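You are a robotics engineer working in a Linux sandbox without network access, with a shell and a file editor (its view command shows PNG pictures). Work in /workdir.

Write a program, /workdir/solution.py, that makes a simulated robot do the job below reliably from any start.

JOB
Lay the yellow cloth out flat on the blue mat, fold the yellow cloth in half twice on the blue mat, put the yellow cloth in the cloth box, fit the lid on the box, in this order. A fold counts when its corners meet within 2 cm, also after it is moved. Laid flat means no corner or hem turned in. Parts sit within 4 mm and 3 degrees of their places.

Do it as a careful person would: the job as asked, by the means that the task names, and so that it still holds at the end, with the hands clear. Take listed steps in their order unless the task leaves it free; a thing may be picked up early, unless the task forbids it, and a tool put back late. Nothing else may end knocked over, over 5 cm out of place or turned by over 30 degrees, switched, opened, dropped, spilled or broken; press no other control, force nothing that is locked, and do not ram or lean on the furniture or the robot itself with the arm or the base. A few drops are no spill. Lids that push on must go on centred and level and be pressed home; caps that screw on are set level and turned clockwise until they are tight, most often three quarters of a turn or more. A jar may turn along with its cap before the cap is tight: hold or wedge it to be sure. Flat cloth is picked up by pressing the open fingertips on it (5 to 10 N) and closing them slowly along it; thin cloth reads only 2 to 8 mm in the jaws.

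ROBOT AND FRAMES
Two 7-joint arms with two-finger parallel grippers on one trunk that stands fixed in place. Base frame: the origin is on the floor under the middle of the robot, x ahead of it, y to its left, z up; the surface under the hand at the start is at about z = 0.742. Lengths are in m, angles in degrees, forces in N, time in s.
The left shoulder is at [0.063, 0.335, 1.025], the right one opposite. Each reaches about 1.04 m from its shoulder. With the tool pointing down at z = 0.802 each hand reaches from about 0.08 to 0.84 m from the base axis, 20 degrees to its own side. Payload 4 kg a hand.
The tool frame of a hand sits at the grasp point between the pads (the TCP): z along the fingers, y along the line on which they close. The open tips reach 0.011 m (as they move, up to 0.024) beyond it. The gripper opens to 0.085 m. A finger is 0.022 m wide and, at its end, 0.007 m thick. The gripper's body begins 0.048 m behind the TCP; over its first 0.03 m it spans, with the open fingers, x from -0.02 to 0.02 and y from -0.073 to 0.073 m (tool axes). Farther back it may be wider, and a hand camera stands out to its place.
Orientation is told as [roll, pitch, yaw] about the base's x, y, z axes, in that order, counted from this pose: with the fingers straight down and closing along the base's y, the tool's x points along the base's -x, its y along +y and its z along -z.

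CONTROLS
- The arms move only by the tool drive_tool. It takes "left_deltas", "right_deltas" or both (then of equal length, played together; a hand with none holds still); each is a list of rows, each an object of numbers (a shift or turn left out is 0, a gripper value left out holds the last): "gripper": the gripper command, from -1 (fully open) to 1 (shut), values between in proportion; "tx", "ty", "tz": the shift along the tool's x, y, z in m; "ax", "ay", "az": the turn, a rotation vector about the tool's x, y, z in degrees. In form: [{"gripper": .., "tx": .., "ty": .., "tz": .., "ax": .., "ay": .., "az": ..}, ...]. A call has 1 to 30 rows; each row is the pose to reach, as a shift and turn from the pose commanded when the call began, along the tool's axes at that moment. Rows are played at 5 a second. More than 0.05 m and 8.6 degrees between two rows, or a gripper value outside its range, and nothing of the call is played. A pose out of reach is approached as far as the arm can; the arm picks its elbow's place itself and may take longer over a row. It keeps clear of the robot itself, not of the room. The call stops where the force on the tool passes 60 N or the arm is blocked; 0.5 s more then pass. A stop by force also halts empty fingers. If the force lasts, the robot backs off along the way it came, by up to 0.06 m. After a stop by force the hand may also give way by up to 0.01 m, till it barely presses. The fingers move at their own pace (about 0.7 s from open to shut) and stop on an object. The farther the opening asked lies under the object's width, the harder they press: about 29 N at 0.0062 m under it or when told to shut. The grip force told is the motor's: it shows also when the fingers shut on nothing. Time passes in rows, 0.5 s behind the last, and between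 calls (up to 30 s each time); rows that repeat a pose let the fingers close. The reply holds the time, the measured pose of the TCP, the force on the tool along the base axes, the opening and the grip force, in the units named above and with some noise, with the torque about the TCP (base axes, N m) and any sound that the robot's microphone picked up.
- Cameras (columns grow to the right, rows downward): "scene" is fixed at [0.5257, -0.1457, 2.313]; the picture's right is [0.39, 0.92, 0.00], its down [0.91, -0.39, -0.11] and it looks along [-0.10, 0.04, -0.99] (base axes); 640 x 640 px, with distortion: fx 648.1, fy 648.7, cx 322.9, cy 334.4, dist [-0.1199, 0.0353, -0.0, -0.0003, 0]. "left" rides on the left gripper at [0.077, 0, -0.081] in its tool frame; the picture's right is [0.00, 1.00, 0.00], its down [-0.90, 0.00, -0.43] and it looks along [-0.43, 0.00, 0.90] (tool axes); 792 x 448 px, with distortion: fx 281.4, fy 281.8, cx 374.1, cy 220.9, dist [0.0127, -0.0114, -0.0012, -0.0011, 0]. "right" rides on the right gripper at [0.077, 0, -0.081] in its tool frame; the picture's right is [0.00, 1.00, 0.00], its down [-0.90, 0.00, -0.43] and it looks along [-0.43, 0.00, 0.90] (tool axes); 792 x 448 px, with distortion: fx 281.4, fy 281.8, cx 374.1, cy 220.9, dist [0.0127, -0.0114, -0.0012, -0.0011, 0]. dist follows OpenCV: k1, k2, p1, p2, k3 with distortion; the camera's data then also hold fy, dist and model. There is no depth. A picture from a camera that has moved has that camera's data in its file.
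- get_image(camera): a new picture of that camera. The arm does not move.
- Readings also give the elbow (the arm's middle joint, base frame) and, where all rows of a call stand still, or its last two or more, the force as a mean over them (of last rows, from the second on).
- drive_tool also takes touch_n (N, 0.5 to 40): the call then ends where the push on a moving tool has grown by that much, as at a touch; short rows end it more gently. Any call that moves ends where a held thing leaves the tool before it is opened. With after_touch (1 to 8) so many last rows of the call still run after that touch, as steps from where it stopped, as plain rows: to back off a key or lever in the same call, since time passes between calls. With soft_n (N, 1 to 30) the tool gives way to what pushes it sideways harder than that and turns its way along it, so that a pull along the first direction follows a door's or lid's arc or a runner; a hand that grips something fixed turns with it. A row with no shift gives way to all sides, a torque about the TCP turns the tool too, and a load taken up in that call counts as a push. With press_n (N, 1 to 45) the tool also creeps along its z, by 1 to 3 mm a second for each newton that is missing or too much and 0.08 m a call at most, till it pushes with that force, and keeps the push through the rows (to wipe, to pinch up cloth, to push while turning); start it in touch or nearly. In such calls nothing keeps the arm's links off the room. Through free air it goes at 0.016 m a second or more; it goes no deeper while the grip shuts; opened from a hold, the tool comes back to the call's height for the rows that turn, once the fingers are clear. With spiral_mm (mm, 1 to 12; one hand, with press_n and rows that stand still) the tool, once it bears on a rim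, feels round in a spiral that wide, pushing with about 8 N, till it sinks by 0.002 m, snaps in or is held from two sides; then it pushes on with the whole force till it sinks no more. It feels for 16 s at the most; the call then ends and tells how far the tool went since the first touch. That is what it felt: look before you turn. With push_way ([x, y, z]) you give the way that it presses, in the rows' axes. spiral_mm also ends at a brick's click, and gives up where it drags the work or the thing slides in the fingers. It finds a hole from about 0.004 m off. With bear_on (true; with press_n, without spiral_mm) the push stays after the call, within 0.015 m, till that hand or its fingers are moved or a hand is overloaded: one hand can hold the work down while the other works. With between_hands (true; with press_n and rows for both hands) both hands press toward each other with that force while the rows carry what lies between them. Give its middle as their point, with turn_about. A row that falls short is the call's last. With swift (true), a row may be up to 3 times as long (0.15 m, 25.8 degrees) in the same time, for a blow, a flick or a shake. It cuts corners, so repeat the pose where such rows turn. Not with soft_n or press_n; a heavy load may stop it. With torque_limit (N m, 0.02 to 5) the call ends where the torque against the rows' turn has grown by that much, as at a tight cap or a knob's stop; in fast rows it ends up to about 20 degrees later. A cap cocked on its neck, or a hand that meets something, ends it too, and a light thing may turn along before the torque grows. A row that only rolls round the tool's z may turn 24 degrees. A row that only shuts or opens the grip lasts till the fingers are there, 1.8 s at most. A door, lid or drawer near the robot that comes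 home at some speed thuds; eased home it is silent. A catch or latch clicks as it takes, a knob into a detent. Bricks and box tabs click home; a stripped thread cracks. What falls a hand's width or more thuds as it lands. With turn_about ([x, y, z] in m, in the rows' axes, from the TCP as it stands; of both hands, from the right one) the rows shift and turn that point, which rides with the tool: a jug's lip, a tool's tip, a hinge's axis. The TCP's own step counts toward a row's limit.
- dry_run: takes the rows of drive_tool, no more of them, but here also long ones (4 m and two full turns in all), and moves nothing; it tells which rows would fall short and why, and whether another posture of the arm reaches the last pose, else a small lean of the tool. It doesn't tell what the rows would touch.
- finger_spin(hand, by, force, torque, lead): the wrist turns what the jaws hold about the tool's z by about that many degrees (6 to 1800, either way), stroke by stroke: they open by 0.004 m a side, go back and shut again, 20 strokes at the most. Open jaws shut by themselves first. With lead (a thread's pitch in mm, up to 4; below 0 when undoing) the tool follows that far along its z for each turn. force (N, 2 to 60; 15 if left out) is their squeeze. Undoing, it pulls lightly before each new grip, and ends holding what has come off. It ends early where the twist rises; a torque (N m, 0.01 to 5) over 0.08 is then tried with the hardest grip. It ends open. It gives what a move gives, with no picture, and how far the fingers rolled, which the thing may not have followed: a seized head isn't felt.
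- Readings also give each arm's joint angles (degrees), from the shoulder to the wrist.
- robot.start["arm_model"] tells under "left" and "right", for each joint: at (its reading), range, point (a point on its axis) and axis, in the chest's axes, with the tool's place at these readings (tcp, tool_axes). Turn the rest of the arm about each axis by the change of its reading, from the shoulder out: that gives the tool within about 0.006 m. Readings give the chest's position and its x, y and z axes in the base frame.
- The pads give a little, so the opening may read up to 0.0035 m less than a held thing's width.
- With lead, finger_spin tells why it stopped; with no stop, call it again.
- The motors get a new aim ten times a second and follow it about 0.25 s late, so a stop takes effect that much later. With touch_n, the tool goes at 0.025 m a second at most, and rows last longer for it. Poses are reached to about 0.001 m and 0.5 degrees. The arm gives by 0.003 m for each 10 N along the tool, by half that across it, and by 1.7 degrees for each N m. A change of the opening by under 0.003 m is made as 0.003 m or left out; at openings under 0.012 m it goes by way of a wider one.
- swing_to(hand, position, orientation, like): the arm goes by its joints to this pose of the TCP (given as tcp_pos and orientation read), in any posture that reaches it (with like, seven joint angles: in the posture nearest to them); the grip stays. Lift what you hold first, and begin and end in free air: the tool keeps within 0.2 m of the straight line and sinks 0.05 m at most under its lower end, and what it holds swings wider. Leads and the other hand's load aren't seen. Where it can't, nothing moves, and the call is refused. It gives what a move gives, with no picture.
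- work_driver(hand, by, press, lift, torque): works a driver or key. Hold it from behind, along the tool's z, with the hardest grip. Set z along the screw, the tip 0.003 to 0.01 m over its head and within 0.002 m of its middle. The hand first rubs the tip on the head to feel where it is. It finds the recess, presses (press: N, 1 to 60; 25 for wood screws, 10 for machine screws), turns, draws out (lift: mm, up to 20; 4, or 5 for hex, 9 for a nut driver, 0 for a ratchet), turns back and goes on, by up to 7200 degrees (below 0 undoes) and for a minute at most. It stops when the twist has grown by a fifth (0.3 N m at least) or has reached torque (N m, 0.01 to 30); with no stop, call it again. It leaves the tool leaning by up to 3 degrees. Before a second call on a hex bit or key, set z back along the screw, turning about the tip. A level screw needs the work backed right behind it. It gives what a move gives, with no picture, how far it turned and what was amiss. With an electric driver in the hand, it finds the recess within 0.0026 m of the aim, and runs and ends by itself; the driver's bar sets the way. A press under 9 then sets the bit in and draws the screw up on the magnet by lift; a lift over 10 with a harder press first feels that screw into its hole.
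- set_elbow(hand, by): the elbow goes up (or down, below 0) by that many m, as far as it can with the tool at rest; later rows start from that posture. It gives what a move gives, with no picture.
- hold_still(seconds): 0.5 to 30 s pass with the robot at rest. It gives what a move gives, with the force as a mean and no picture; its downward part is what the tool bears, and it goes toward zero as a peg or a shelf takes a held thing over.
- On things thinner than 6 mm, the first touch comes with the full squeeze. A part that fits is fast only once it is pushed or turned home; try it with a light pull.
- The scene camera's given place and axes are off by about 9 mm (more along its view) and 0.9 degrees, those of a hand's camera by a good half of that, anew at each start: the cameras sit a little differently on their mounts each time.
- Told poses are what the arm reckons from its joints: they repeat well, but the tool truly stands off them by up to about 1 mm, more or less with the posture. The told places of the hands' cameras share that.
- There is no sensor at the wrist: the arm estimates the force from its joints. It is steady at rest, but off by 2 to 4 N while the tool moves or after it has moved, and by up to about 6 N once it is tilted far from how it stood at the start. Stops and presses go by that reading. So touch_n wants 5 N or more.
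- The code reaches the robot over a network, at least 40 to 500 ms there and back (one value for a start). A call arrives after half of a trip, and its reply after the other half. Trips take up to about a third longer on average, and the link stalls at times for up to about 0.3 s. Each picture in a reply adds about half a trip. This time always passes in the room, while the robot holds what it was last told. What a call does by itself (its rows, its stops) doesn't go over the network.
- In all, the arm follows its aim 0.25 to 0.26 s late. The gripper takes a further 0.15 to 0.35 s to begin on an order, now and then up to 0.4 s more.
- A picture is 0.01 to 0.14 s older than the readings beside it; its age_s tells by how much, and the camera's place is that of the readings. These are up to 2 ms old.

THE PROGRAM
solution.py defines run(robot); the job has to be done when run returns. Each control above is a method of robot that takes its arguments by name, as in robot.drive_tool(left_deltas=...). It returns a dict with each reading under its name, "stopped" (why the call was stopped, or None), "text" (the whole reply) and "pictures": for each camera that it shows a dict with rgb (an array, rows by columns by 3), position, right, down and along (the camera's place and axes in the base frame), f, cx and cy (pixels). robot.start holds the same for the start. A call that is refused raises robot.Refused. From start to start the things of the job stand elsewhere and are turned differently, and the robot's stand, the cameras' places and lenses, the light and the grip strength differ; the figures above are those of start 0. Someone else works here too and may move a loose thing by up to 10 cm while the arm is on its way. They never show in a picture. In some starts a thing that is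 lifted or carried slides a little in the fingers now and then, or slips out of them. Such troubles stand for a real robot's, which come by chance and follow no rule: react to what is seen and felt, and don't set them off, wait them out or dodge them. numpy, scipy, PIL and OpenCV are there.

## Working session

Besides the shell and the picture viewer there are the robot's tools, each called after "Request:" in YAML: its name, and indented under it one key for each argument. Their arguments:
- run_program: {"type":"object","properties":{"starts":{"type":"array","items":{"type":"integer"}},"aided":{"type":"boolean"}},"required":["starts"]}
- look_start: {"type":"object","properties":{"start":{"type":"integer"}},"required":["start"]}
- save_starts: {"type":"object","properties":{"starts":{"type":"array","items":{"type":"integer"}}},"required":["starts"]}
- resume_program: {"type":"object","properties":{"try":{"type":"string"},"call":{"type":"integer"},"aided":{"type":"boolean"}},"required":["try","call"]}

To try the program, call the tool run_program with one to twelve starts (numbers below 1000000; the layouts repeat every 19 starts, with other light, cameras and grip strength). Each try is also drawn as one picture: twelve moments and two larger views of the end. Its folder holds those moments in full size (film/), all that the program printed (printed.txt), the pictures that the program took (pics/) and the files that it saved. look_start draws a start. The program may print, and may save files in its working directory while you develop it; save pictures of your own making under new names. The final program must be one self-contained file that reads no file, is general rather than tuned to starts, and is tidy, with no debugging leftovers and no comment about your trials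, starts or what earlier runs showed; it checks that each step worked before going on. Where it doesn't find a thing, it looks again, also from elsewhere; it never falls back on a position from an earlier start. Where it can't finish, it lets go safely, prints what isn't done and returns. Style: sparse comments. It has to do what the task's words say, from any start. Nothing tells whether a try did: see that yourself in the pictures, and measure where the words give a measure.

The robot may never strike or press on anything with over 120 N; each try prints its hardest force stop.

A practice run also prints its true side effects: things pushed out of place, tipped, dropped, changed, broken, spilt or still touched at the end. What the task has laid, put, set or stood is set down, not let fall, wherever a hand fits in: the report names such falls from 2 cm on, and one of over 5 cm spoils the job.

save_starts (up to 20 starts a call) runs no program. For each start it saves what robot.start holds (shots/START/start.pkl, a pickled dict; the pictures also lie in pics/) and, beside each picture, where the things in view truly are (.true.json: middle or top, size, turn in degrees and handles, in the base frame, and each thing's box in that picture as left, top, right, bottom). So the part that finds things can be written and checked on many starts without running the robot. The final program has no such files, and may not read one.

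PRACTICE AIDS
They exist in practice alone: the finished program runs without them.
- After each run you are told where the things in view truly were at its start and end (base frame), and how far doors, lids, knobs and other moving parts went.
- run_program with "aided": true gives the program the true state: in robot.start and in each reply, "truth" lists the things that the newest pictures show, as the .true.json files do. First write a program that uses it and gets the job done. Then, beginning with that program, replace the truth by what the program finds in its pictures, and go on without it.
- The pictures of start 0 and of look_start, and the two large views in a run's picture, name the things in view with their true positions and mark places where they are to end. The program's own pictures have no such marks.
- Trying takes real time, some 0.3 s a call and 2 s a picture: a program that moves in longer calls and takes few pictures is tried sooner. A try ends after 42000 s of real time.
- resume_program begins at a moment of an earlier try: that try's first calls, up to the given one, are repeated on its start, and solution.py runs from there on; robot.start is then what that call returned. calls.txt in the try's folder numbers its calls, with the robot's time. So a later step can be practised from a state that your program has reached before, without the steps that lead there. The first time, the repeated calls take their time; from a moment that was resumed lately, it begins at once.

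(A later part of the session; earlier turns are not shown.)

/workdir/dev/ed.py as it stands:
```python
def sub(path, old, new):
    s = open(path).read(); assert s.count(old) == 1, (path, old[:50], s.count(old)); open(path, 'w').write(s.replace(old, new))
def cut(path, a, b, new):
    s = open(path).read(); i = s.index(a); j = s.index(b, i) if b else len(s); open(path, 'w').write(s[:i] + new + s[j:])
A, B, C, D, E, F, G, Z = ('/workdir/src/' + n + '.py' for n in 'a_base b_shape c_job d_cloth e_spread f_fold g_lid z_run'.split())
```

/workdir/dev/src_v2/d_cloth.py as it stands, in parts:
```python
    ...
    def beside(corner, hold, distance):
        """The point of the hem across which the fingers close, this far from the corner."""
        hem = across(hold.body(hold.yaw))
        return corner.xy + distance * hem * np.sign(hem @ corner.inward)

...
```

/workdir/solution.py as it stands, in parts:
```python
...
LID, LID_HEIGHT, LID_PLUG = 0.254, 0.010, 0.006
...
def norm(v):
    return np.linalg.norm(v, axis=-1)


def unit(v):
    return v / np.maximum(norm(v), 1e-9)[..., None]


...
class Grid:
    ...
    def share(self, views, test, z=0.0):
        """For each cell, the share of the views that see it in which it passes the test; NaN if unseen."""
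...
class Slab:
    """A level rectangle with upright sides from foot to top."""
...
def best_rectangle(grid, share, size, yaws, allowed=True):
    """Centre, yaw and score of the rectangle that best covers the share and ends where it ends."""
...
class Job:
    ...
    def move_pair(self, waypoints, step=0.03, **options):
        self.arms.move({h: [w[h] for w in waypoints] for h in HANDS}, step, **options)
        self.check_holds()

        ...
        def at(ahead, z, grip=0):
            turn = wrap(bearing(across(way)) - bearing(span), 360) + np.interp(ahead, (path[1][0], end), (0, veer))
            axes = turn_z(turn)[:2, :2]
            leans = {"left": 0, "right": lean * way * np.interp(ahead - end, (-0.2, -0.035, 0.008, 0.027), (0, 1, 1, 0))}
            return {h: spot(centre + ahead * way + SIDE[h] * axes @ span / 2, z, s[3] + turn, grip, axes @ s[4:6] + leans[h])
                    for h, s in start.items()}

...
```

```bash
cd /workdir && sed -n 1000,1504p solution.py
```

```text
            return {h: spot([-0.03, self.middle] + SIDE[h] * way * gap / 2, 0.37) for h in HANDS}

        self.move_pair([{h: self.rise(h, 0.1) for h in HANDS}, aloft(max(least, self.gap() - 0.01))])
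        if way[1] < 0.9:
            self.move_pair([aloft(0.34)], 0.004, touch_n=5)
        self.move_pair([self.pair(0.06, 0.37, np.clip(self.gap() - 0.01, least, 0.27))])
        self.move_pair([self.pair(0.06, 0.37, 0.42)], 0.004, touch_n=5)
        gap = self.gap() - 0.005
        self.move_pair([self.pair(x, z, gap) for x, z in [(0.14, 0.37)] * 4 + [(0.135, 0.31), (-0.1, 0.13)]], 0.025)
        whole = gap > 0.24 and self.covers((0.065, self.middle - 0.14), (0.105, self.middle + 0.14))
        self.move_pair([self.pair(TABLE_EDGE + (-0.035 if whole else 0.05), 0.025, gap)], 0.025)
        self.unhand(HANDS)

    def covers(self, low, high):
        share = Grid(low, high, 0.004).share([self.look(h) for h in HANDS], is_yellow)
        return np.nansum(share) > 0.8 * max(np.isfinite(share).sum(), share.size / 3)

    @staticmethod
    def side_tips(shape, held):
        """Places on the sides of the drawn-out cloth, first those that stick out most."""
        distance = norm(shape.outline - held)
        aside = across(unit(shape.outline[np.argmax(distance)] - held))
        flank = sorted(shape.outline[abs(distance - 0.26) < 0.03], key=lambda xy: xy @ aside)
        tips = [c for c in shape.corners() if 0.19 < norm(c.xy - held) < 0.35] + [shape.hem_near(xy) for xy in flank[:1] + flank[-1:]]
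        return sorted(tips, key=lambda c: -abs((c.xy - held) @ aside) - 0.15 * c.score)

    def open_out(self, shape):
        """Draw the cloth out by one corner, then lay it from that corner and one of its sides."""
        options = [(c, hold) for c in shape.corners() for hold in self.holds("left", c)[:1]]
        if not options:
            return self.fetch(shape)
        corner, hold = max(options, key=lambda option: option[0].score + 2 * norm(option[0].xy - shape.centre))
        self.park("right")
        self.pinch({"left": corner}, {"left": hold})
        self.trail("left")
        self.move(left=spot(tilt=(0, 22)))
        left = self.arms.at["left"]
        for corner in self.side_tips(self.survey_with("right"), left[:2]):
            for hold in self.holds("right", corner, left[:2])[:6]:
                if self.arms.clearance({"left": left, "right": self.over(corner, hold)}) > 0:
                    self.pinch({"right": corner}, {"right": hold})
                    return self.lay()
        self.unhand(["left"])

    def fetch(self, shape):
        """Pinch the cloth where it is easiest to reach, also in the box, and bring it to the middle of the mat."""
        room = np.minimum(cv2.distanceTransform(shape.mask.astype(np.uint8), cv2.DIST_L2, 3) * shape.grid.cell, 0.035)
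        ease = np.minimum(room, abs(self.box.distance(shape.grid.xy)) - 0.015) - 0.02 * norm(shape.grid.xy - [-0.08, self.middle])
        xy = shape.grid.xy[np.unravel_index(np.argmax(ease), ease.shape)]
        hand = "left" if xy[1] > self.middle else "right"
        self.park(OTHER[hand])
        self.travel({hand: spot(xy, 0.1, self.easy_yaw(hand, xy, 60), 0.05, (0, 0))}, 0.1)
        self.arms.move({hand: spot(z=-0.018)}, 0.004, touch_n=6)
        self.held[hand] = self.arms.at[hand][3]
        self.slide_fingers({hand: 0}, 0.003)
        self.move(0.03, **{hand: spot(z=0.36)})
        self.trail(hand)
        self.unhand([hand])

    def hem_to_lift(self, shape):
        """The ends of the best stretch of hem that begins at a square corner, and their holds; None if none shows."""
        corners = [c for c in shape.corners() if c.score > (HEM if shape.cover > 0.45 else SQUARE)]
        pairs = list(permutations(corners, 2))
        pairs += [pair for c in corners if c.score > SQUARE for end in shape.hem_ends(c) for pair in permutations((c, end))]
        options = []
        for left, right in pairs:
            length, along = norm(left.xy - right.xy), unit(left.xy - right.xy)
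            inner = across(along) * np.sign((shape.centre - left.xy) @ across(along))
            if 0.21 < length < 0.37 and along[1] > -0.3 and min(left.inward @ unit(inner - along), right.inward @ unit(inner + along)) > 0.88:
                ends = {"left": left, "right": right}
                if holds := self.two_holds(ends):
                    merit = 2 * length + 0.2 * (length > 0.34) + sum(c.score + c.xy[0] - holds[h].cost / 600 for h, c in ends.items()) / 2
                    options.append((merit, ends, holds))
        return max(options, key=lambda option: option[0])[1:] if options else None

    @staticmethod
    def far_corners(shape):
        """The two far corners by hand, if the cloth lies as a sheet and hangs over the table's edge."""
        slab = shape.rectangle()
        if shape.overhangs() and slab.size[0] > 0.22 and 0.28 < slab.size[1] < 0.39 and shape.cover * CLOTH ** 2 > 0.9 * slab.size.prod():
            ways = {h: heading(slab.yaw + 45 * SIDE[h]) for h in HANDS}
            return {h: Corner(shape.outline[np.argmax(shape.outline @ way)], -way, 0.0) for h, way in ways.items()}
        return None

    def draw_in(self, corners):
        """Press the shut fingertips on the far corners and draw their hem taut and on, till the whole cloth is on the mat."""
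        span = corners["left"].xy - corners["right"].xy
        width = min(norm(span) + 0.025, CLOTH + 0.002)
        places = {h: c.xy + 0.026 * c.inward for h, c in corners.items()}
        self.set_fingertips(places)
        self.move(0.01, **{h: [spot(z=self.arms.at[h][2] - 0.0012), spot(xy + SIDE[h] * unit(span) * (width - norm(span)) / 2),
                               spot(xy + [FAR_HEM, self.middle + SIDE[h] * width / 2] - corners[h].xy), spot()]
                           for h, xy in places.items()})
        self.move(0.02, **{h: spot(z=0.06) for h in HANDS})

    def set_fingertips(self, places):
        self.travel({h: spot(xy, 0.06, self.easy_yaw(h, xy, 10), 0, (0, 0)) for h, xy in places.items()})
        self.touch(places)

    def brush(self, corner):
        """Pin the cloth, sweep a turned-in tip outward with the shut fingers just clear of it, and press it flat."""
        hand = "left" if corner.inward[1] < 0 else "right"
        pin = corner.xy + 0.25 * corner.inward - [0, 0.08 * SIDE[hand]]
        self.set_fingertips({OTHER[hand]: pin, hand: corner.xy + 0.07 * corner.inward})
        self.move(0.008, **{hand: [spot(z=self.arms.at[hand][2] + 0.0015), spot(corner.xy + 0.012 * corner.inward)]})
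        self.touch([hand])
        self.move(0.02, **{h: spot(z=0.06) for h in HANDS})

    def spread(self, shape):
        """Work on the cloth till it lies flat."""
        lays = strokes = 0
        while self.arms.reply["clock"] < PATIENCE:
            ears = [c for c in shape.dog_ears() if c.inward[0] > 0 or lays > 3] if shape.about_folded(0, 0.03) else []
            try:
                if self.box.distance(shape.centre) < 0.03:
                    self.fetch(shape)
                elif strokes < 2 and (far := self.far_corners(shape)):
                    strokes += 1
                    self.draw_in(far)
                elif strokes < 3 and ears:
                    strokes += 1
                    self.brush(min(ears, key=lambda c: c.xy[0]))
                elif lays < (5 if shape.cover > 0.6 else 3) and (hem := self.hem_to_lift(shape)):
                    lays, strokes = lays + 1, 0
                    self.pinch(*hem)
                    self.lay()
                else:
                    lays = strokes = 0
                    self.open_out(shape)
            except Trouble:
                self.let_go()
            shape = self.survey()
            if shape.folded(0):
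                return shape
        raise Trouble("the cloth does not lie flat")

    # ------------------------------------------------------------ folding

    def edge_under(self, hand, xy, out, length=CLOTH):
        """The middle of a straight edge, as it is seen from close by."""
        shape, axes = Shape([self.look(hand)]), np.array([out, across(out)])
        local = (shape.outline - xy) @ axes.T
        beside = local[abs(local[:, 0] + 0.035) < 0.025, 1]
        parts = local[(abs(local) < [0.025, 0.04]).all(1), 0], beside[abs(beside - length / 2) < 0.025], beside[abs(beside + length / 2) < 0.025]
        if min(map(len, parts)) < 6:
            raise Trouble("the cloth is no longer where it was seen")
        hem, one_end, other_end = map(np.median, parts)
        return xy + np.array([hem + shape.grid.cell / 2, (one_end + other_end) / 2]) @ axes

    def pinch_ridge(self):
        """Pinch up a ridge from one hand to the other."""
        empty, at = HANDS, self.arms.at
        inward = {h: unit(at[OTHER[h]][:2] - at[h][:2]) for h in HANDS}
        for press in (0.0022, 0.0026, 0.003):
            empty = self.pinch_here(empty, press, inward=inward)
            if not empty:
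                return
            self.move(**{h: [spot(z=0.035), spot(grip=PINCH)] for h in empty})
        raise Trouble("the cloth could not be pinched")

    def fold(self, centre, way, path, lean=0, veer=0):
        """Lift the ridge till both halves hang from it, and lay them down together along way.

        On the way down the right hand leans ahead and the ridge veers, by so many degrees."""
        start, (end, low) = dict(self.arms.at), path[-1]
        span = start["left"][:2] - start["right"][:2]

        def at(ahead, z, grip=0):
            turn = wrap(bearing(across(way)) - bearing(span), 360) + np.interp(ahead, (path[1][0], end), (0, veer))
            axes = turn_z(turn)[:2, :2]
            leans = {"left": 0, "right": lean * way * np.interp(ahead - end, (-0.2, -0.035, 0.008, 0.027), (0, 1, 1, 0))}
            return {h: spot(centre + ahead * way + SIDE[h] * axes @ span / 2, z, s[3] + turn, grip, axes @ s[4:6] + leans[h])
                    for h, s in start.items()}

        self.move_pair([{h: spot(z=z) for h in HANDS} for z in (0.14, 0.15, 0.16, 0.17, 0.185, 0.185)], 0.015)
        self.move_pair([at(path[0][0], 0.19)] * 5, 0.02)
        self.move_pair([at(*point) for point in path], 0.015)
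        self.held = {}
        self.move_pair([at(end + 0.012, low + lean / 8000, 0.03), at(end + 0.027, low, 0.06), at(end + 0.05, low, 0.06), at(end + 0.05, 0.07, 0.06)], 0.01)

    def fold_once(self, slab):
        """Halve the cloth and leave it askew, so that the arms pass each other at the second fold."""
        outs = {h: heading(slab.yaw + 90 * SIDE[h]) for h in HANDS}
        edges = {h: slab.centre + out * slab.size[1] / 2 for h, out in outs.items()}
        self.travel({h: spot(edges[h] - FROM_HEM * outs[h], 0.09, slab.yaw + 90 * SIDE[h], PINCH, (0, 0)) for h in HANDS})
        self.move(**{h: spot(self.edge_under(h, edges[h], outs[h]) - FROM_HEM * outs[h], 0.04) for h in HANDS})
        self.pinch_ridge()
        centre = np.array([max(-0.04, self.frame.from_base([0.43, 0, 0])[0]), self.middle + 0.01])
        askew = np.clip(self.bearing_from_shoulder("left", centre + [0.02, 0.14]) + 40, 10, 35)
        self.fold(centre, heading(askew), FIRST_LAY)

    @staticmethod
    def strips(view, xy, inward):
        """The open edge near xy, and how wide a strip of the lower layer shows in its right, middle and left part."""
        edges, depths, shadow = hem_shadows(view, xy - 0.15 * across(inward), xy + 0.15 * across(inward), inward, 0.001)
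        if abs(np.median(edges) - 0.01) > 0.02 or abs(np.median(edges[:5] - edges[-5:])) > 0.018:
            raise Trouble("the cloth is no longer where it was seen")
        shadow = shadow * (depths < 0.0225)
        strips = depths[np.arange(len(depths)), shadow.argmax(1)] * (shadow.max(1) > 0.04)
        return xy + np.median(edges) * inward, np.median(strips.reshape(3, -1), 1)

    def draw_back(self, hem, out, aside, strokes):
        """Hands pin the crease with one finger and draw the upper layer toward it with the other.

        Between fingers so close together the lower layer does not buckle along."""
        places = {h: spot(hem + 0.1435 * out + aside * SIDE[h] * across(out), 0.05, bearing(out) + 90 * SIDE[h], 0.034, (0, 0))
                  for h in strokes}
        if "right" in places and not self.arms.takes("right", places["right"][:2] + 0.004 * out, 0, np.zeros(2)):
            for h in ("right", "left"):
                self.draw_back(hem, out, aside * SIDE[h], {"left": strokes[h]})
            return
        self.travel({"right": spot(hem - 0.02 * out + min(aside, 0) * across(out)), **places}, 0.05)
        self.touch(strokes)
        self.slide_fingers({h: 0.034 - (max(s + 0.0007, 0.0036) if s > 0.0008 else 0) for h, s in strokes.items()}, 0.002, out)

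    def bare_strip(self, hem, out):
        """Draw the upper layer back till a strip of the lower one shows, widest in the middle. Returns the open edge and that width."""
        for _ in range(9):
            self.travel({"right": spot(hem + 0.02 * out, 0.05, bearing(out), PINCH, -14 * out), "left": spot()}, 0.05)
            view = self.look("right")
            hem, (right, middle, left) = self.strips(view, hem, out)
            if max(left, right) < STRIP + 0.003 and (min(left, right) == 0 or abs(left - right) > 0.004):
                wanted = max(0.0045, left, right)
                self.draw_back(hem, out, 0.118, {h: wanted - (s or min(middle - 0.004, 0)) for h, s in zip(HANDS, (left, right))})
            elif middle < STRIP - 0.0017:
                self.draw_back(hem, out, 0, {"left": STRIP - middle})
            elif hem_length(view, hem, out) < CLOTH - 0.0105:
                raise Misfolded("a corner is tucked under")
            else:
                return hem, middle
        raise Misfolded("the lower layer does not show")

    def fold_again(self, slab):
        """Fold across the first crease. At the open edge a strip of the lower layer is bared and pinched; the upper layer rides on it."""
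        out = heading(slab.yaw)
        hem, strip = self.bare_strip(slab.centre - out * slab.size[0] / 2, out)
        crease, depth = hem + CLOTH / 2 * out, min(strip - 0.0017, 0.006)
        self.travel({"left": spot(crease - FROM_HEM * out, 0.08, slab.yaw + 180, PINCH, 4 * out)}, 0.05)
        hem, crease = self.edge_under("right", hem, -out), self.edge_under("left", crease, out)
        self.move(0.025, left=spot(crease - FROM_HEM * out, 0.025), right=spot(hem + (depth - FINGER / 2) * out, 0.016, tilt=2 * out))
        self.pinch_ridge()
        self.fold((hem + crease) / 2 - 0.01 * (out + across(out)), -across(out), SECOND_LAY, 40, -6)

    def stagger(self, slab):
        """How far the top layer lies short at the left and the near side of the folded cloth, and how far its corners are apart."""
        corner = Corner(slab.corners()[1], heading(slab.yaw - 45), 1.0)
        self.park("left")
        self.travel({"right": spot(corner.xy + 0.035 * corner.inward, 0.075, slab.yaw - 45, OPEN, (0, 0))})
        view, steps, notches = self.look("right"), [], []
        tip, aside = (Shape([view], 0.005).square_corner(corner) or corner).xy, 0.003 * across(corner.inward)
        for along, inward in permutations([heading(slab.yaw), heading(slab.yaw - 90)]):
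            edges, depths, shadow = hem_shadows(view, tip, tip + 0.11 * along, inward, 0.005)
            hems = (depths * (shadow > 0.035) * (depths < 0.045)).max(1)[1:]
            steps.append(np.clip(hems[:3].max(), *np.sort(hems)[-3] + [0, 0.005]))
            notches.append(edges[0] - edges[1:5].min())
        edges, depths, shadow = hem_shadows(view, tip - aside, tip + aside, corner.inward, 0.005)
        top_tip = ((depths + edges) * (shadow > 0.035) * (depths < 0.04)).max()
        return np.array(steps), max(top_tip, norm(np.maximum(steps, notches)))

    def even_up(self, slab, side, step):
        """Pin the lower layers where they show at this side, and draw the top layer toward the pinning finger."""
        out, width = heading(slab.yaw + 90 + 90 * side), max(0.03, step + 0.01)
        xy = slab.corners()[1] + 0.04 * heading(slab.yaw - 90 * side) - (0.007 + width / 2) * out
        self.travel({"right": spot(xy, 0.07, slab.yaw - 180 + 90 * side, width, 3 * out)}, 0.07)
        self.touch(["right"])
        self.slide_fingers({"right": width - (step - 0.005)}, 0.002, out)
        self.move(0.02, right=spot(z=0.06))

    def layers_meet(self, slab):
        """Whether the corners of the folded cloth meet, once a top layer that lies short is drawn up to the others."""
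        for strokes_left in (3, 2, 1, 0):
            with suppress(Trouble):
                steps, apart = self.stagger(slab)
                meet, off_wall = apart < 0.018, abs(self.box.distance(slab.corners()[1])) > 0.018
                if not (strokes_left and off_wall and (0.0125 if meet else 0.008) < steps.max() < 0.035):
                    return meet
                self.even_up(slab, steps.argmax(), steps.max())
        return False

    def gather(self, slab):
        """Stand the second crease up between the fingers. Returns whether its inner layers are caught too."""
        body = heading(slab.yaw + 90)
        edge = slab.centre - body * slab.size[1] / 2
        self.travel({"right": spot(edge + 0.03 * body, 0.09, slab.yaw - 180, PINCH, (0, 0))})
        seen = Shape([self.look("right")]).hem_near(edge)
        if norm(seen.xy - edge) > 0.012:
            raise Trouble("the cloth is no longer where it was seen")
        xy = seen.xy + 0.0087 * body
        self.move(0.03, right=spot(xy - 0.01 * body, 0.03, grip=0.0385, tilt=-3.3 * body))
        self.move(0.004, right=[spot(z=0.001), spot(), spot(xy), spot()])
        if self.pinch_here(["right"], 0.003, body):
            raise Trouble("the cloth could not be pinched")
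        return self.arms.width("right") > 0.0022

    def stow(self, slab):
        """Draw the cloth by its second crease over the rim, so that its layers never hang apart."""
        self.measure_box()
        if not self.gather(slab):
            self.release(0.03)
            if not self.layers_meet(slab):
                raise Misfolded("the layers have come apart")
            self.gather(slab)
        box, body = self.box, heading(self.box.yaw + 90)
        for path in (((0.19, 0.035),), OVER_THE_RIM):
            self.move(0.015, right=[spot(z=0.035)] + [spot(box.centre + way * body, z, box.yaw - 180, None, (0, 0)) for way, z in path])
            self.check_holds()
        self.release(0.03)

    def cloth_in_box(self):
        """Whether the cloth lies in the box, still folded."""
        self.measure_box()
        try:
            shape = Shape([self.look("right")], 0.007)
        except Trouble:
            return False
        slab = shape.rectangle()
        return (self.box.distance(shape.outline).max() < 0 and abs(slab.size - CLOTH / 2).max() < 0.018
                and shape.misfit(slab) < 0.027 and not shape.hooded() and self.layers_meet(slab))

    # ------------------------------------------------------------ box and lid

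    def look_down(self, hand, xy):
        self.travel({hand: self.viewpoint(hand, xy, 0.27)}, 0.11)
        return self.look(hand)

    def measure_box(self):
        for aside in ((0, 0), (0.05, 0.05), (-0.03, -0.06)):
            view = self.look_down("right", self.box.centre + aside)
            box = locate_box([view], self.lid)
            if box and fit_slabs([(box, [view], whiteness, 0.15)])[0] > 0.6:
                self.box = box
                return
        raise Trouble("the box is not in sight")

    def find_knob(self, hand):
        """Look for the lid's knob from above; it may be on the mat or on the box."""
        for xy in (self.lid.centre, np.array([-0.05, 0.3 * SIDE[hand]]), np.array([-0.05, self.middle])):
            knob = locate_knob(self.look_down(hand, xy))
            if knob is not None:
                self.lid.centre = knob
                return
        raise Trouble("the lid is not in sight")

    def knob_under(self, hand, top):
        """Where the knob is, seen from just above it."""
        grid = Grid(self.lid.centre - 0.11, self.lid.centre + 0.11, 0.001)
        view = self.look(hand)
        green = np.nan_to_num(grid.share([view], is_green, top)).astype(np.float32)
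        alone = (cv2.filter2D(green, -1, disc(55, 40)) < 0.1) & (norm(grid.xy - self.lid.centre) < 0.06)
        fits = cv2.filter2D(green, -1, disc(16)) * alone
        if fits.max() < 0.8:
            raise Trouble("the lid is no longer where it was seen")
        places = grid.xy[fits > fits.max() - 0.03]
        return places[np.argmax(norm(places - view.pose()[0][:2]))]

    def take_lid(self, hand):
        """Grip the knob and lift the lid a little."""
        arms, xy = self.arms, self.lid.centre
        toward = self.bearing_from_shoulder(hand, xy)
        yaws = [toward + SIDE[hand] * turn for turn in (75, 180)]
        stances = [(yaw, tilt) for yaw, tilt in ((yaw, arms.level_tilt(hand, xy, yaw)) for yaw in yaws) if tilt is not None]
        if not stances:
            raise Trouble("the lid is out of reach")
        yaw, tilt = min(stances, key=lambda stance: round(norm(stance[1]) / 8))
        top = KNOB_HEIGHT
        if self.box.distance(xy) < 0.7 * LID:
            self.travel({hand: spot(xy, 0.1, yaw, 0, tilt)}, 0.11)
            arms.move({hand: spot(z=top - 0.005)}, 0.005, touch_n=5)
            top = max(top, arms.tip(hand)[2])
        self.travel({hand: spot(xy, top + 0.05, yaw, OPEN, tilt)}, 0.11)
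        for height in (0.02, 0.005):
            self.move(**{hand: spot(xy, top + height)})
            before, xy = xy, self.knob_under(hand, top)
        if norm(xy - before) > 0.006:
            raise Trouble("the lid is no longer where it was seen")
        if arms.move({hand: [spot(xy), spot(z=top - KNOB_HEIGHT + KNOB_GRIP)]}, 0.005, touch_n=8):
            raise Trouble("the fingers met the knob")
        self.move(**{hand: spot(grip=0)})
        self.move(0.01, **{hand: spot(z=arms.at[hand][2] + 0.012)})
        self.check_knob(hand)

    def check_knob(self, hand):
        self.lid.centre = self.arms.at[hand][:2].copy()
        if not 0.027 < self.arms.width(hand) < 0.036:
            raise Trouble("the knob is not in the fingers")

    def lid_waypoint(self, hand, xy, yaw):
        """Where the hand has to go so that the lid, as it now sits in the fingers, has this place and yaw."""
        view, at = self.look(hand), self.arms.at[hand]
        eye, z = view.pose()[0], at[2] - KNOB_GRIP + LID_HEIGHT
        grid = Grid(at[:2] - 0.25, at[:2] + 0.25, 0.004)
        lid = Slab(*best_rectangle(grid, grid.share([view], is_pale, z), (LID, LID), range(-45, 45, 2), norm(grid.xy - at[:2]) < 0.005)[:2], LID, z, z)
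        quality = fit_slabs([(lid, [view], whiteness, 0.15)])[0]
        slid = eye + (at_height(lid.centre, z) - eye) * LID / lid.size[0] - at_height(at[:2], z)
        slid *= quality > 0.6 and 0.005 < norm(slid) < 0.03
        self.lid_sag = -slid[2]
        turn = wrap(yaw - lid.yaw, 90)
        return spot(xy - slid[:2], yaw=at[3] + turn, tilt=turn_z(turn)[:2, :2] @ at[4:6])

    def open_hand(self, hand, width=OPEN):
        """Open the hand; if it holds the lid, lower that first till it rests."""
        arms = self.arms
        if arms.at[hand][6] == 0 and arms.width(hand) > 0.02:
            arms.move({hand: spot(z=KNOB_GRIP - 0.004)}, 0.004, touch_n=6)
        self.move(**{hand: spot(grip=max(width, arms.at[hand][6]))})

    def carry_lid(self, xy):
        """Bring the lid to xy on the mat, square to the box."""
        for _ in range(5):
            hand = "left" if max(xy[1], self.lid.centre[1]) > self.middle + 0.1 else "right"
            with suppress(Trouble):
                self.park(OTHER[hand])
                self.take_lid(hand)
                self.move(0.025, **{hand: self.lid_waypoint(hand, xy, self.box.yaw)})
                self.check_knob(hand)
            self.open_hand(hand)
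            self.find_knob(hand)
            if norm(self.lid.centre - xy) < 0.025:
                return
        raise Trouble("the lid could not be moved")

    def seat_lid(self):
        """Set the held lid into the box's mouth and press it home."""
        arms, box = self.arms, self.box
        above = KNOB_GRIP + BOX_HEIGHT + 0.014
        self.move(0.02, right=self.lid_waypoint("right", box.centre + unit(self.lid.centre - box.centre) * 0.3, box.yaw))
        self.move(0.02, right=[spot(z=above + self.lid_sag), spot(box.centre)])
        for twist in (0, 0, 1, -1):
            self.check_knob("right")
            self.move(0.005, right=self.lid_waypoint("right", box.centre, box.yaw + twist))
            home = KNOB_GRIP + BOX_HEIGHT - LID_PLUG + self.lid_sag
            arms.move({"right": spot(z=home - 0.008)}, 0.003, touch_n=6)
            if arms.tip("right")[2] > home + 0.0028:
                arms.feel_round("right")
            if arms.tip("right")[2] < home + 0.0028:
                arms.move({"right": spot(z=home - 0.012)}, 0.002, touch_n=15)
                return
            self.move(0.005, right=spot(z=above + self.lid_sag))
        self.move(0.005, right=self.lid_waypoint("right", box.centre, box.yaw))

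    def lid_sits(self):
        """Press on two opposite corners of the lid and feel whether both are down on the rim."""
        heights = []
        for corner in self.box.corners()[::2]:
            xy = self.box.centre + 0.75 * (corner - self.box.centre)
            self.travel({"right": spot(xy, 0.1, self.easy_yaw("right", xy), 0, (0, 0))}, 0.1)
            self.move(right=spot(z=0.068))
            self.arms.move({"right": spot(z=0.035)}, 0.002, touch_n=6)
            heights.append(self.arms.tip("right")[2] - (BOX_HEIGHT + LID_HEIGHT - LID_PLUG))
        return -0.006 < min(heights) and max(heights) < 0.0008

    def fit_lid(self):
        for _ in range(3):
            self.carry_lid(np.array([-0.07, self.middle]))
            with suppress(Trouble):
                self.park("left")
                self.measure_box()
                self.take_lid("right")
                self.seat_lid()
            self.open_hand("right")
            self.find_knob("right")
            if norm(self.lid.centre - self.box.centre) < 0.025 and self.lid_sits():
                return
        raise Trouble("the lid does not sit on the box")

    # ------------------------------------------------------------ all steps in order

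    def pack_cloth(self):
        """Go on from whatever state the cloth is seen in, till it lies folded in the box."""
        expected = ()
        for _ in range(24):
            shape = self.survey()
            folds = next(filter(shape.folded, expected), 0)
            if not shape.folded(folds) or folds == 2 and not self.layers_meet(shape.rectangle()):
                self.done = folds = 0
                shape = self.spread(shape)
            self.done, expected = folds + 1, (folds + 1,) if folds < 2 else ()
            try:
                (self.fold_once, self.fold_again, self.stow)[folds](shape.rectangle())
            except Misfolded:
                expected = ()
            except Trouble:
                expected += (folds,)
                self.let_go()
            if folds == 2 and self.cloth_in_box():
                self.done = 4
                return
        raise Trouble("the cloth does not stay folded")

    def work(self):
        self.get_ready()
        self.carry_lid(LID_PARK)
        self.pack_cloth()
        self.fit_lid()
        self.done = 5


def run(robot):
    job = Job(robot)
    try:
        job.work()
    except (Trouble, robot.Refused) as trouble:
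        print(f"Not done: {', '.join(STEPS[job.done:])} ({trouble}).")
    job.let_go()
    job.stand_clear()
```

```bash
cd /workdir && cp -r src dev/src_v11 && python3 - <<'E'
import sys; sys.path.insert(0,'dev')
from ed import *
sub(E,'''            if 0.21 < length < 0.37 and along[1] > -0.3 and min(left.inward @ unit(inner - along), right.inward @ unit(inner + along)) > 0.88:
''','''            facing = min(left.inward @ unit(inner - along), right.inward @ unit(inner + along)) > 0.88
            if 0.21 < length < 0.37 and along[1] > -0.3 and facing:
''')
sub(F,'''        parts = local[(abs(local) < [0.025, 0.04]).all(1), 0], beside[abs(beside - length / 2) < 0.025], beside[abs(beside + length / 2) < 0.025]
''','''        parts = [local[(abs(local) < [0.025, 0.04]).all(1), 0]] + [beside[abs(beside - end) < 0.025] for end in (length / 2, -length / 2)]
''')
sub(F,'''        self.move_pair([at(end + 0.012, low + lean / 8000, 0.03), at(end + 0.027, low, 0.06), at(end + 0.05, low, 0.06), at(end + 0.05, 0.07, 0.06)], 0.01)
''','''        self.move_pair([at(end + 0.012, low + lean / 8000, 0.03), at(end + 0.027, low, 0.06),
                        at(end + 0.05, low, 0.06), at(end + 0.05, 0.07, 0.06)], 0.01)
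''')
sub(G,'''        lid = Slab(*best_rectangle(grid, grid.share([view], is_pale, z), (LID, LID), range(-45, 45, 2), norm(grid.xy - at[:2]) < 0.005)[:2], LID, z, z)
''','''        guess = best_rectangle(grid, grid.share([view], is_pale, z), (LID, LID), range(-45, 45, 2), norm(grid.xy - at[:2]) < 0.005)
        lid = Slab(*guess[:2], LID, z, z)
''')
E
cat build.py; python3 build.py --final && awk 'length>138 {print FILENAME": "FNR": "length}' solution.py; grep -n "truth\|DBG\|open(" solution.py; python3 -m pyflakes solution.py; python3 dev/mock.py 2>&1 | tail -20; grep -c DBG solution.py
```

```text
import sys, re, glob, json, pickle
final = '--final' in sys.argv
mains = [a for a in sys.argv[1:] if not a.startswith('--')]
parts = sorted(glob.glob('/workdir/src/[a-z]_*.py'))
parts += mains
text = ''.join(open(p).read() for p in parts)
if final:
    text = ''.join(l for l in text.splitlines(True) if '#DBG' not in l)
else:
    extra = open('/workdir/src/dbg.py').read()
    for a in sys.argv:
        if a.startswith('--resume='):
            run, call = a[9:].split(':'); call = int(call)
            st = json.load(open(f'/workdir/runs/{run}/state.json'))
            if 'origin' not in st: st = st[str(max([int(k) for k in st if int(k) <= call + 2] or [min(map(int, st))]))]
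            am = pickle.load(open('/workdir/shots/%d/start.pkl' % (int(run.split('start')[1]) % 19), 'rb'))['arm_model']
            st.update(call=call, arm_model={h: {'point': [list(map(float, p)) for p in am[h]['point']]} for h in ('left', 'right')})
            extra += 'RESUME = ' + repr(st) + '\n'
    text = text.replace('\nclass Trouble(', extra + '\nclass Trouble(', 1)
compile(text, 'solution.py', 'exec')
open('/workdir/solution.py', 'w').write(text)
print(len(text.splitlines()), 'lines')
1507 lines
spread trouble the cloth does not lie flat 237
spread2 ok 31
fetch ok 9
f1 ok 14
f2 trouble the lower layer does not show 55
stow ok 16
w ok 7
0
python3.13: No module named pyflakes
```

Request:
run_program:
  starts: [102,103,104,105,106,107,108,109,110,111,112,113]
  aided: false

```text
start 102: the program ran to its end; ended at 466 s after 244 calls; force stops 0; side effects: none; picture: runs/103_start102/film.png
truly, at the start (base frame, m): yellow cloth middle [0.402, -0.094, 0.76], its own corners [[0.37, -0.073, 0.743], [0.302, -0.135, 0.757], [0.418, -0.166, 0.743], [0.466, 0.047, 0.743]], 29% lying open; blue mat top [0.456, -0.074, 0.742], turned -177.0 degrees; cloth box top [0.43, -0.42, 0.746], turned -87.0 degrees; box lid middle [0.505, 0.264, 0.761], turned 142.0 degrees; cloth box middle [0.43, -0.42, 0.764], turned -87.0 degrees
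truly, at the end (base frame, m): yellow cloth middle [0.431, -0.413, 0.749], its own corners [[0.337, -0.336, 0.749], [0.354, -0.329, 0.747], [0.355, -0.324, 0.747], [0.344, -0.328, 0.754]], 27% lying open; blue mat top [0.456, -0.074, 0.742], turned -177.0 degrees; cloth box top [0.431, -0.42, 0.746], turned -87.0 degrees; box lid middle [0.431, -0.422, 0.799], turned -177.0 degrees; cloth box middle [0.431, -0.42, 0.764], turned -87.0 degrees; flanged steel tube middle [0.381, 0.574, 0.77], turned -87.0 degrees; short steel stub middle [0.302, 0.564, 0.758], turned -87.0 degrees; small copper blank middle [0.486, 0.562, 0.77], turned 3.0 degrees; flanged steel tube middle [0.307, 0.64, 0.77], turned -87.0 degrees; small copper blank middle [0.483, 0.606, 0.77], turned 3.0 degrees; bronze bellows middle [0.387, 0.649, 0.777], turned -87.0 degrees; large steel blank middle [0.481, 0.65, 0.777], turned 3.0 degrees

start 103: the program ran to its end; ended at 931 s after 458 calls; force stops 0; side effects: none; picture: runs/103_start103/film.png
truly, at the start (base frame, m): yellow cloth middle [0.378, -0.008, 0.762], its own corners [[0.351, 0.022, 0.742], [0.291, -0.063, 0.745], [0.365, -0.087, 0.743], [0.484, 0.103, 0.743]], 26% lying open; blue mat top [0.446, 0.025, 0.742], turned -177.0 degrees; cloth box top [0.419, -0.322, 0.746], turned -87.0 degrees; box lid middle [0.429, 0.371, 0.761], turned -14.0 degrees; cloth box middle [0.419, -0.322, 0.764], turned -87.0 degrees
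truly, at the end (base frame, m): yellow cloth middle [0.414, -0.316, 0.749], its own corners [[0.315, -0.239, 0.748], [0.32, -0.25, 0.762], [0.323, -0.245, 0.747], [0.324, -0.24, 0.747]], 26% lying open; blue mat top [0.446, 0.025, 0.742], turned -177.0 degrees; cloth box top [0.419, -0.322, 0.746], turned -87.0 degrees; box lid middle [0.421, -0.322, 0.799], turned 4.0 degrees; cloth box middle [0.419, -0.322, 0.764], turned -87.0 degrees; flanged steel tube middle [0.374, 0.673, 0.77], turned -87.0 degrees; short steel stub middle [0.294, 0.663, 0.758], turned -87.0 degrees; small copper blank middle [0.478, 0.661, 0.77], turned 3.0 degrees; small copper blank middle [0.476, 0.705, 0.77], turned 3.0 degrees; large steel blank middle [0.473, 0.749, 0.777], turned 3.0 degrees

start 104: the program ran to its end; ended at 1897 s after 850 calls; force stops 0; side effects: none; picture: runs/103_start104/film.png
truly, at the start (base frame, m): yellow cloth middle [0.618, 0.098, 0.761], its own corners [[0.58, 0.123, 0.743], [0.517, 0.055, 0.752], [0.611, 0.02, 0.743], [0.758, 0.184, 0.743]], 25% lying open; blue mat top [0.644, 0.049, 0.742], turned -175.0 degrees; cloth box top [0.627, -0.298, 0.746], turned -85.0 degrees; box lid middle [0.669, 0.429, 0.761], turned -168.0 degrees; cloth box middle [0.627, -0.298, 0.764], turned -85.0 degrees
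truly, at the end (base frame, m): yellow cloth middle [0.635, 0.054, 0.745], its own corners [[0.525, 0.117, 0.743], [0.524, 0.083, 0.746], [0.522, 0.076, 0.743], [0.524, 0.086, 0.746]], 28% lying open; blue mat top [0.644, 0.049, 0.742], turned -175.0 degrees; cloth box top [0.627, -0.298, 0.746], turned -85.0 degrees; box lid middle [0.527, 0.472, 0.761], turned -175.0 degrees; cloth box middle [0.627, -0.298, 0.764], turned -85.0 degrees; flanged steel tube middle [0.552, 0.695, 0.77], turned -85.0 degrees; short steel stub middle [0.473, 0.683, 0.758], turned -85.0 degrees; small copper blank middle [0.657, 0.686, 0.77], turned 5.0 degrees; flanged steel tube middle [0.476, 0.759, 0.77], turned -85.0 degrees; bronze bellows middle [0.555, 0.77, 0.777], turned -85.0 degrees; small copper blank middle [0.653, 0.73, 0.77], turned 5.0 degrees; large steel blank middle [0.649, 0.773, 0.777], turned 5.0 degrees
Not done: laying the cloth flat, the first fold, the second fold, putting the cloth in the box, fitting the lid (the cloth does not lie flat).

start 105: the program ran to its end; ended at 510 s after 245 calls; force stops 0; side effects: none; picture: runs/103_start105/film.png
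truly, at the start (base frame, m): yellow cloth middle [0.454, 0.008, 0.759], its own corners [[0.424, 0.048, 0.742], [0.358, -0.033, 0.751], [0.498, -0.059, 0.747], [0.517, 0.138, 0.746]], 31% lying open; blue mat top [0.461, -0.048, 0.742], turned -176.0 degrees; cloth box top [0.436, -0.394, 0.746], turned -86.0 degrees; box lid middle [0.404, 0.31, 0.761], turned -125.0 degrees; cloth box middle [0.436, -0.394, 0.764], turned -86.0 degrees
truly, at the end (base frame, m): yellow cloth middle [0.44, -0.414, 0.75], its own corners [[0.359, -0.325, 0.749], [0.363, -0.337, 0.747], [0.36, -0.328, 0.747], [0.355, -0.326, 0.747]], 25% lying open; blue mat top [0.461, -0.048, 0.742], turned -176.0 degrees; cloth box top [0.436, -0.394, 0.746], turned -86.0 degrees; box lid middle [0.436, -0.395, 0.799], turned -86.0 degrees; cloth box middle [0.436, -0.394, 0.764], turned -86.0 degrees; flanged steel tube middle [0.384, 0.6, 0.77], turned -86.0 degrees; short steel stub middle [0.304, 0.59, 0.758], turned -86.0 degrees; small copper blank middle [0.488, 0.588, 0.77], turned 4.0 degrees; flanged steel tube middle [0.309, 0.665, 0.77], turned -86.0 degrees; small copper blank middle [0.486, 0.632, 0.77], turned 4.0 degrees; bronze bellows middle [0.389, 0.675, 0.777], turned -86.0 degrees; large steel blank middle [0.483, 0.676, 0.777], turned 4.0 degrees

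start 106: the program ran to its end; ended at 908 s after 465 calls; force stops 0; side effects: none; picture: runs/103_start106/film.png
truly, at the start (base frame, m): yellow cloth middle [0.54, -0.019, 0.762], its own corners [[0.499, -0.015, 0.743], [0.465, -0.084, 0.748], [0.551, -0.105, 0.748], [0.639, 0.129, 0.743]], 26% lying open; blue mat top [0.531, -0.002, 0.742], turned -178.0 degrees; cloth box top [0.498, -0.348, 0.746], turned -88.0 degrees; box lid middle [0.465, 0.425, 0.761], turned -106.0 degrees; cloth box middle [0.498, -0.348, 0.764], turned -88.0 degrees
truly, at the end (base frame, m): yellow cloth middle [0.492, -0.347, 0.749], its own corners [[0.414, -0.268, 0.747], [0.409, -0.261, 0.748], [0.402, -0.26, 0.748], [0.4, -0.277, 0.747]], 26% lying open; blue mat top [0.531, -0.002, 0.742], turned -178.0 degrees; cloth box top [0.498, -0.348, 0.746], turned -88.0 degrees; box lid middle [0.5, -0.346, 0.799], turned -88.0 degrees; cloth box middle [0.498, -0.348, 0.764], turned -88.0 degrees; flanged steel tube middle [0.469, 0.647, 0.77], turned -88.0 degrees; short steel stub middle [0.389, 0.639, 0.758], turned -88.0 degrees; small copper blank middle [0.573, 0.633, 0.77], turned 2.0 degrees; flanged steel tube middle [0.396, 0.714, 0.77], turned -88.0 degrees; bronze bellows middle [0.476, 0.722, 0.777], turned -88.0 degrees; small copper blank middle [0.571, 0.677, 0.77], turned 2.0 degrees; large steel blank middle [0.57, 0.721, 0.777], turned 2.0 degrees

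start 107: the program ran to its end; ended at 616 s after 327 calls; force stops 0; side effects: none; picture: runs/103_start107/film.png
truly, at the start (base frame, m): yellow cloth middle [0.636, 0.013, 0.762], its own corners [[0.592, 0.039, 0.743], [0.527, -0.019, 0.751], [0.628, -0.054, 0.743], [0.736, 0.151, 0.743]], 27% lying open; blue mat top [0.575, 0.044, 0.742], turned 178.0 degrees; cloth box top [0.514, -0.298, 0.746], turned -92.0 degrees; box lid middle [0.633, 0.344, 0.761], turned 72.0 degrees; cloth box middle [0.514, -0.298, 0.764], turned -92.0 degrees
truly, at the end (base frame, m): yellow cloth middle [0.514, -0.289, 0.749], its own corners [[0.439, -0.199, 0.749], [0.434, -0.199, 0.748], [0.432, -0.2, 0.747], [0.437, -0.207, 0.747]], 25% lying open; blue mat top [0.575, 0.044, 0.742], turned 178.0 degrees; cloth box top [0.514, -0.298, 0.746], turned -92.0 degrees; box lid middle [0.516, -0.296, 0.799], turned 88.0 degrees; cloth box middle [0.514, -0.298, 0.764], turned -92.0 degrees; flanged steel tube middle [0.567, 0.696, 0.77], turned -92.0 degrees; short steel stub middle [0.487, 0.694, 0.758], turned -92.0 degrees; small copper blank middle [0.67, 0.674, 0.77], turned -2.0 degrees; flanged steel tube middle [0.5, 0.769, 0.77], turned -92.0 degrees; bronze bellows middle [0.58, 0.771, 0.777], turned -92.0 degrees; small copper blank middle [0.672, 0.717, 0.77], turned -2.0 degrees; large steel blank middle [0.674, 0.761, 0.777], turned -2.0 degrees

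start 108: the program ran to its end; ended at 1293 s after 592 calls; force stops 0; side effects: none; picture: runs/103_start108/film.png
truly, at the start (base frame, m): yellow cloth middle [0.54, -0.103, 0.763], its own corners [[0.51, -0.076, 0.743], [0.449, -0.159, 0.749], [0.548, -0.187, 0.743], [0.647, 0.018, 0.744]], 23% lying open; blue mat top [0.552, -0.031, 0.742], turned 176.0 degrees; cloth box top [0.48, -0.371, 0.746], turned -94.0 degrees; box lid middle [0.605, 0.268, 0.761], turned -114.0 degrees; cloth box middle [0.48, -0.371, 0.764], turned -94.0 degrees
truly, at the end (base frame, m): yellow cloth middle [0.481, -0.364, 0.749], its own corners [[0.407, -0.273, 0.765], [0.406, -0.276, 0.747], [0.408, -0.271, 0.748], [0.409, -0.274, 0.763]], 26% lying open; blue mat top [0.552, -0.031, 0.742], turned 176.0 degrees; cloth box top [0.48, -0.371, 0.746], turned -94.0 degrees; box lid middle [0.482, -0.368, 0.799], turned -94.0 degrees; cloth box middle [0.48, -0.371, 0.764], turned -94.0 degrees; flanged steel tube middle [0.562, 0.621, 0.77], turned -94.0 degrees; short steel stub middle [0.482, 0.622, 0.758], turned -94.0 degrees; small copper blank middle [0.665, 0.596, 0.77], turned -4.0 degrees; flanged steel tube middle [0.498, 0.696, 0.77], turned -94.0 degrees; bronze bellows middle [0.578, 0.696, 0.777], turned -94.0 degrees; small copper blank middle [0.668, 0.64, 0.77], turned -4.0 degrees; large steel blank middle [0.671, 0.684, 0.777], turned -4.0 degrees

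start 109: the program ran to its end; ended at 570 s after 284 calls; force stops 0; side effects: none; picture: runs/103_start109/film.png
truly, at the start (base frame, m): yellow cloth middle [0.558, -0.072, 0.765], its own corners [[0.532, -0.048, 0.742], [0.47, -0.13, 0.751], [0.571, -0.126, 0.759], [0.689, 0.025, 0.745]], 22% lying open; blue mat top [0.543, -0.043, 0.742], turned -179.0 degrees; cloth box top [0.504, -0.388, 0.746], turned -89.0 degrees; box lid middle [0.577, 0.323, 0.761], turned -31.0 degrees; cloth box middle [0.504, -0.388, 0.764], turned -89.0 degrees
truly, at the end (base frame, m): yellow cloth middle [0.504, -0.382, 0.749], its own corners [[0.424, -0.295, 0.748], [0.412, -0.294, 0.747], [0.422, -0.296, 0.749], [0.425, -0.301, 0.747]], 27% lying open; blue mat top [0.543, -0.043, 0.742], turned -179.0 degrees; cloth box top [0.504, -0.388, 0.746], turned -89.0 degrees; box lid middle [0.504, -0.388, 0.799], turned 1.0 degrees; cloth box middle [0.504, -0.388, 0.764], turned -89.0 degrees; flanged steel tube middle [0.491, 0.607, 0.77], turned -89.0 degrees; short steel stub middle [0.411, 0.6, 0.758], turned -89.0 degrees; small copper blank middle [0.595, 0.591, 0.77], turned 1.0 degrees; flanged steel tube middle [0.419, 0.675, 0.77], turned -89.0 degrees; bronze bellows middle [0.499, 0.682, 0.777], turned -89.0 degrees; small copper blank middle [0.594, 0.635, 0.77], turned 1.0 degrees; large steel blank middle [0.593, 0.679, 0.777], turned 1.0 degrees

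start 110: the program ran to its end; ended at 535 s after 275 calls; force stops 0; side effects: none; picture: runs/103_start110/film.png
truly, at the start (base frame, m): yellow cloth middle [0.584, 0.149, 0.761], its own corners [[0.544, 0.167, 0.743], [0.504, 0.07, 0.75], [0.607, 0.08, 0.743], [0.63, 0.296, 0.753]], 30% lying open; blue mat top [0.592, 0.09, 0.742], turned -174.0 degrees; cloth box top [0.582, -0.257, 0.746], turned -84.0 degrees; box lid middle [0.589, 0.398, 0.761], turned 151.0 degrees; cloth box middle [0.582, -0.257, 0.764], turned -84.0 degrees
truly, at the end (base frame, m): yellow cloth middle [0.576, -0.256, 0.748], its own corners [[0.477, -0.191, 0.751], [0.479, -0.192, 0.747], [0.48, -0.181, 0.748], [0.481, -0.181, 0.752]], 26% lying open; blue mat top [0.592, 0.09, 0.742], turned -174.0 degrees; cloth box top [0.582, -0.257, 0.746], turned -84.0 degrees; box lid middle [0.584, -0.257, 0.799], turned -174.0 degrees; cloth box middle [0.582, -0.257, 0.764], turned -84.0 degrees; flanged steel tube middle [0.486, 0.734, 0.77], turned -84.0 degrees; short steel stub middle [0.407, 0.72, 0.758], turned -84.0 degrees; small copper blank middle [0.591, 0.727, 0.77], turned 6.0 degrees; flanged steel tube middle [0.409, 0.796, 0.77], turned -84.0 degrees; bronze bellows middle [0.488, 0.81, 0.777], turned -84.0 degrees; small copper blank middle [0.587, 0.771, 0.77], turned 6.0 degrees; large steel blank middle [0.582, 0.815, 0.777], turned 6.0 degrees

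start 111: the program ran to its end; ended at 461 s after 241 calls; force stops 0; side effects: none; picture: runs/103_start111/film.png
truly, at the start (base frame, m): yellow cloth middle [0.583, 0.064, 0.76], its own corners [[0.541, 0.092, 0.743], [0.497, -0.011, 0.768], [0.575, -0.011, 0.743], [0.711, 0.192, 0.743]], 31% lying open; blue mat top [0.609, 0.085, 0.742], turned -177.0 degrees; cloth box top [0.582, -0.261, 0.746], turned -87.0 degrees; box lid middle [0.606, 0.395, 0.761], turned 53.0 degrees; cloth box middle [0.582, -0.261, 0.764], turned -87.0 degrees
truly, at the end (base frame, m): yellow cloth middle [0.58, -0.254, 0.748], its own corners [[0.487, -0.176, 0.751], [0.492, -0.178, 0.747], [0.493, -0.175, 0.747], [0.49, -0.175, 0.75]], 26% lying open; blue mat top [0.609, 0.085, 0.742], turned -177.0 degrees; cloth box top [0.582, -0.261, 0.746], turned -87.0 degrees; box lid middle [0.584, -0.262, 0.799], turned 93.0 degrees; cloth box middle [0.582, -0.261, 0.764], turned -87.0 degrees; flanged steel tube middle [0.535, 0.733, 0.77], turned -87.0 degrees; short steel stub middle [0.455, 0.723, 0.758], turned -87.0 degrees; small copper blank middle [0.639, 0.721, 0.77], turned 3.0 degrees; flanged steel tube middle [0.461, 0.799, 0.77], turned -87.0 degrees; bronze bellows middle [0.54, 0.808, 0.777], turned -87.0 degrees; small copper blank middle [0.637, 0.765, 0.77], turned 3.0 degrees; large steel blank middle [0.634, 0.809, 0.777], turned 3.0 degrees

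start 112: the program ran to its end; ended at 1848 s after 858 calls; force stops 0; side effects: none; picture: runs/103_start112/film.png
truly, at the start (base frame, m): yellow cloth middle [0.505, -0.055, 0.764], its own corners [[0.456, -0.028, 0.743], [0.415, -0.111, 0.744], [0.534, -0.126, 0.743], [0.62, 0.073, 0.772]], 22% lying open; blue mat top [0.529, -0.013, 0.742], turned -176.0 degrees; cloth box top [0.505, -0.36, 0.746], turned -86.0 degrees; box lid middle [0.519, 0.345, 0.761], turned -169.0 degrees; cloth box middle [0.505, -0.36, 0.764], turned -86.0 degrees
truly, at the end (base frame, m): yellow cloth middle [0.354, 0.054, 0.721], its own corners [[0.282, -0.111, 0.615], [0.508, -0.113, 0.757], [0.497, 0.222, 0.749], [0.254, 0.2, 0.642]], 65% lying open; blue mat top [0.529, -0.013, 0.742], turned -176.0 degrees; cloth box top [0.505, -0.36, 0.746], turned -86.0 degrees; box lid middle [0.421, 0.413, 0.761], turned -176.0 degrees; cloth box middle [0.505, -0.36, 0.764], turned -86.0 degrees; flanged steel tube middle [0.452, 0.634, 0.77], turned -86.0 degrees; short steel stub middle [0.373, 0.624, 0.758], turned -86.0 degrees; small copper blank middle [0.557, 0.623, 0.77], turned 4.0 degrees; flanged steel tube middle [0.378, 0.7, 0.77], turned -86.0 degrees; bronze bellows middle [0.458, 0.71, 0.777], turned -86.0 degrees; small copper blank middle [0.554, 0.667, 0.77], turned 4.0 degrees; large steel blank middle [0.551, 0.711, 0.777], turned 4.0 degrees
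Not done: laying the cloth flat, the first fold, the second fold, putting the cloth in the box, fitting the lid (the cloth does not lie flat).

start 113: the program ran to its end; ended at 995 s after 504 calls; force stops 0; side effects: none; picture: runs/103_start113/film.png
truly, at the start (base frame, m): yellow cloth middle [0.586, 0.094, 0.761], its own corners [[0.549, 0.105, 0.743], [0.524, 0.006, 0.754], [0.63, 0.02, 0.749], [0.628, 0.256, 0.746]], 23% lying open; blue mat top [0.596, 0.051, 0.742], turned -177.0 degrees; cloth box top [0.569, -0.296, 0.746], turned -87.0 degrees; box lid middle [0.553, 0.419, 0.761], turned -119.0 degrees; cloth box middle [0.569, -0.296, 0.764], turned -87.0 degrees
truly, at the end (base frame, m): yellow cloth middle [0.56, -0.292, 0.749], its own corners [[0.467, -0.214, 0.748], [0.467, -0.231, 0.747], [0.472, -0.214, 0.75], [0.464, -0.214, 0.749]], 26% lying open; blue mat top [0.596, 0.051, 0.742], turned -177.0 degrees; cloth box top [0.569, -0.296, 0.746], turned -87.0 degrees; box lid middle [0.569, -0.296, 0.799], turned -87.0 degrees; cloth box middle [0.569, -0.296, 0.764], turned -87.0 degrees; flanged steel tube middle [0.524, 0.699, 0.77], turned -87.0 degrees; short steel stub middle [0.444, 0.689, 0.758], turned -87.0 degrees; small copper blank middle [0.629, 0.686, 0.77], turned 3.0 degrees; flanged steel tube middle [0.45, 0.765, 0.77], turned -87.0 degrees; bronze bellows middle [0.53, 0.774, 0.777], turned -87.0 degrees; small copper blank middle [0.626, 0.73, 0.77], turned 3.0 degrees; large steel blank middle [0.624, 0.774, 0.777], turned 3.0 degrees
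```

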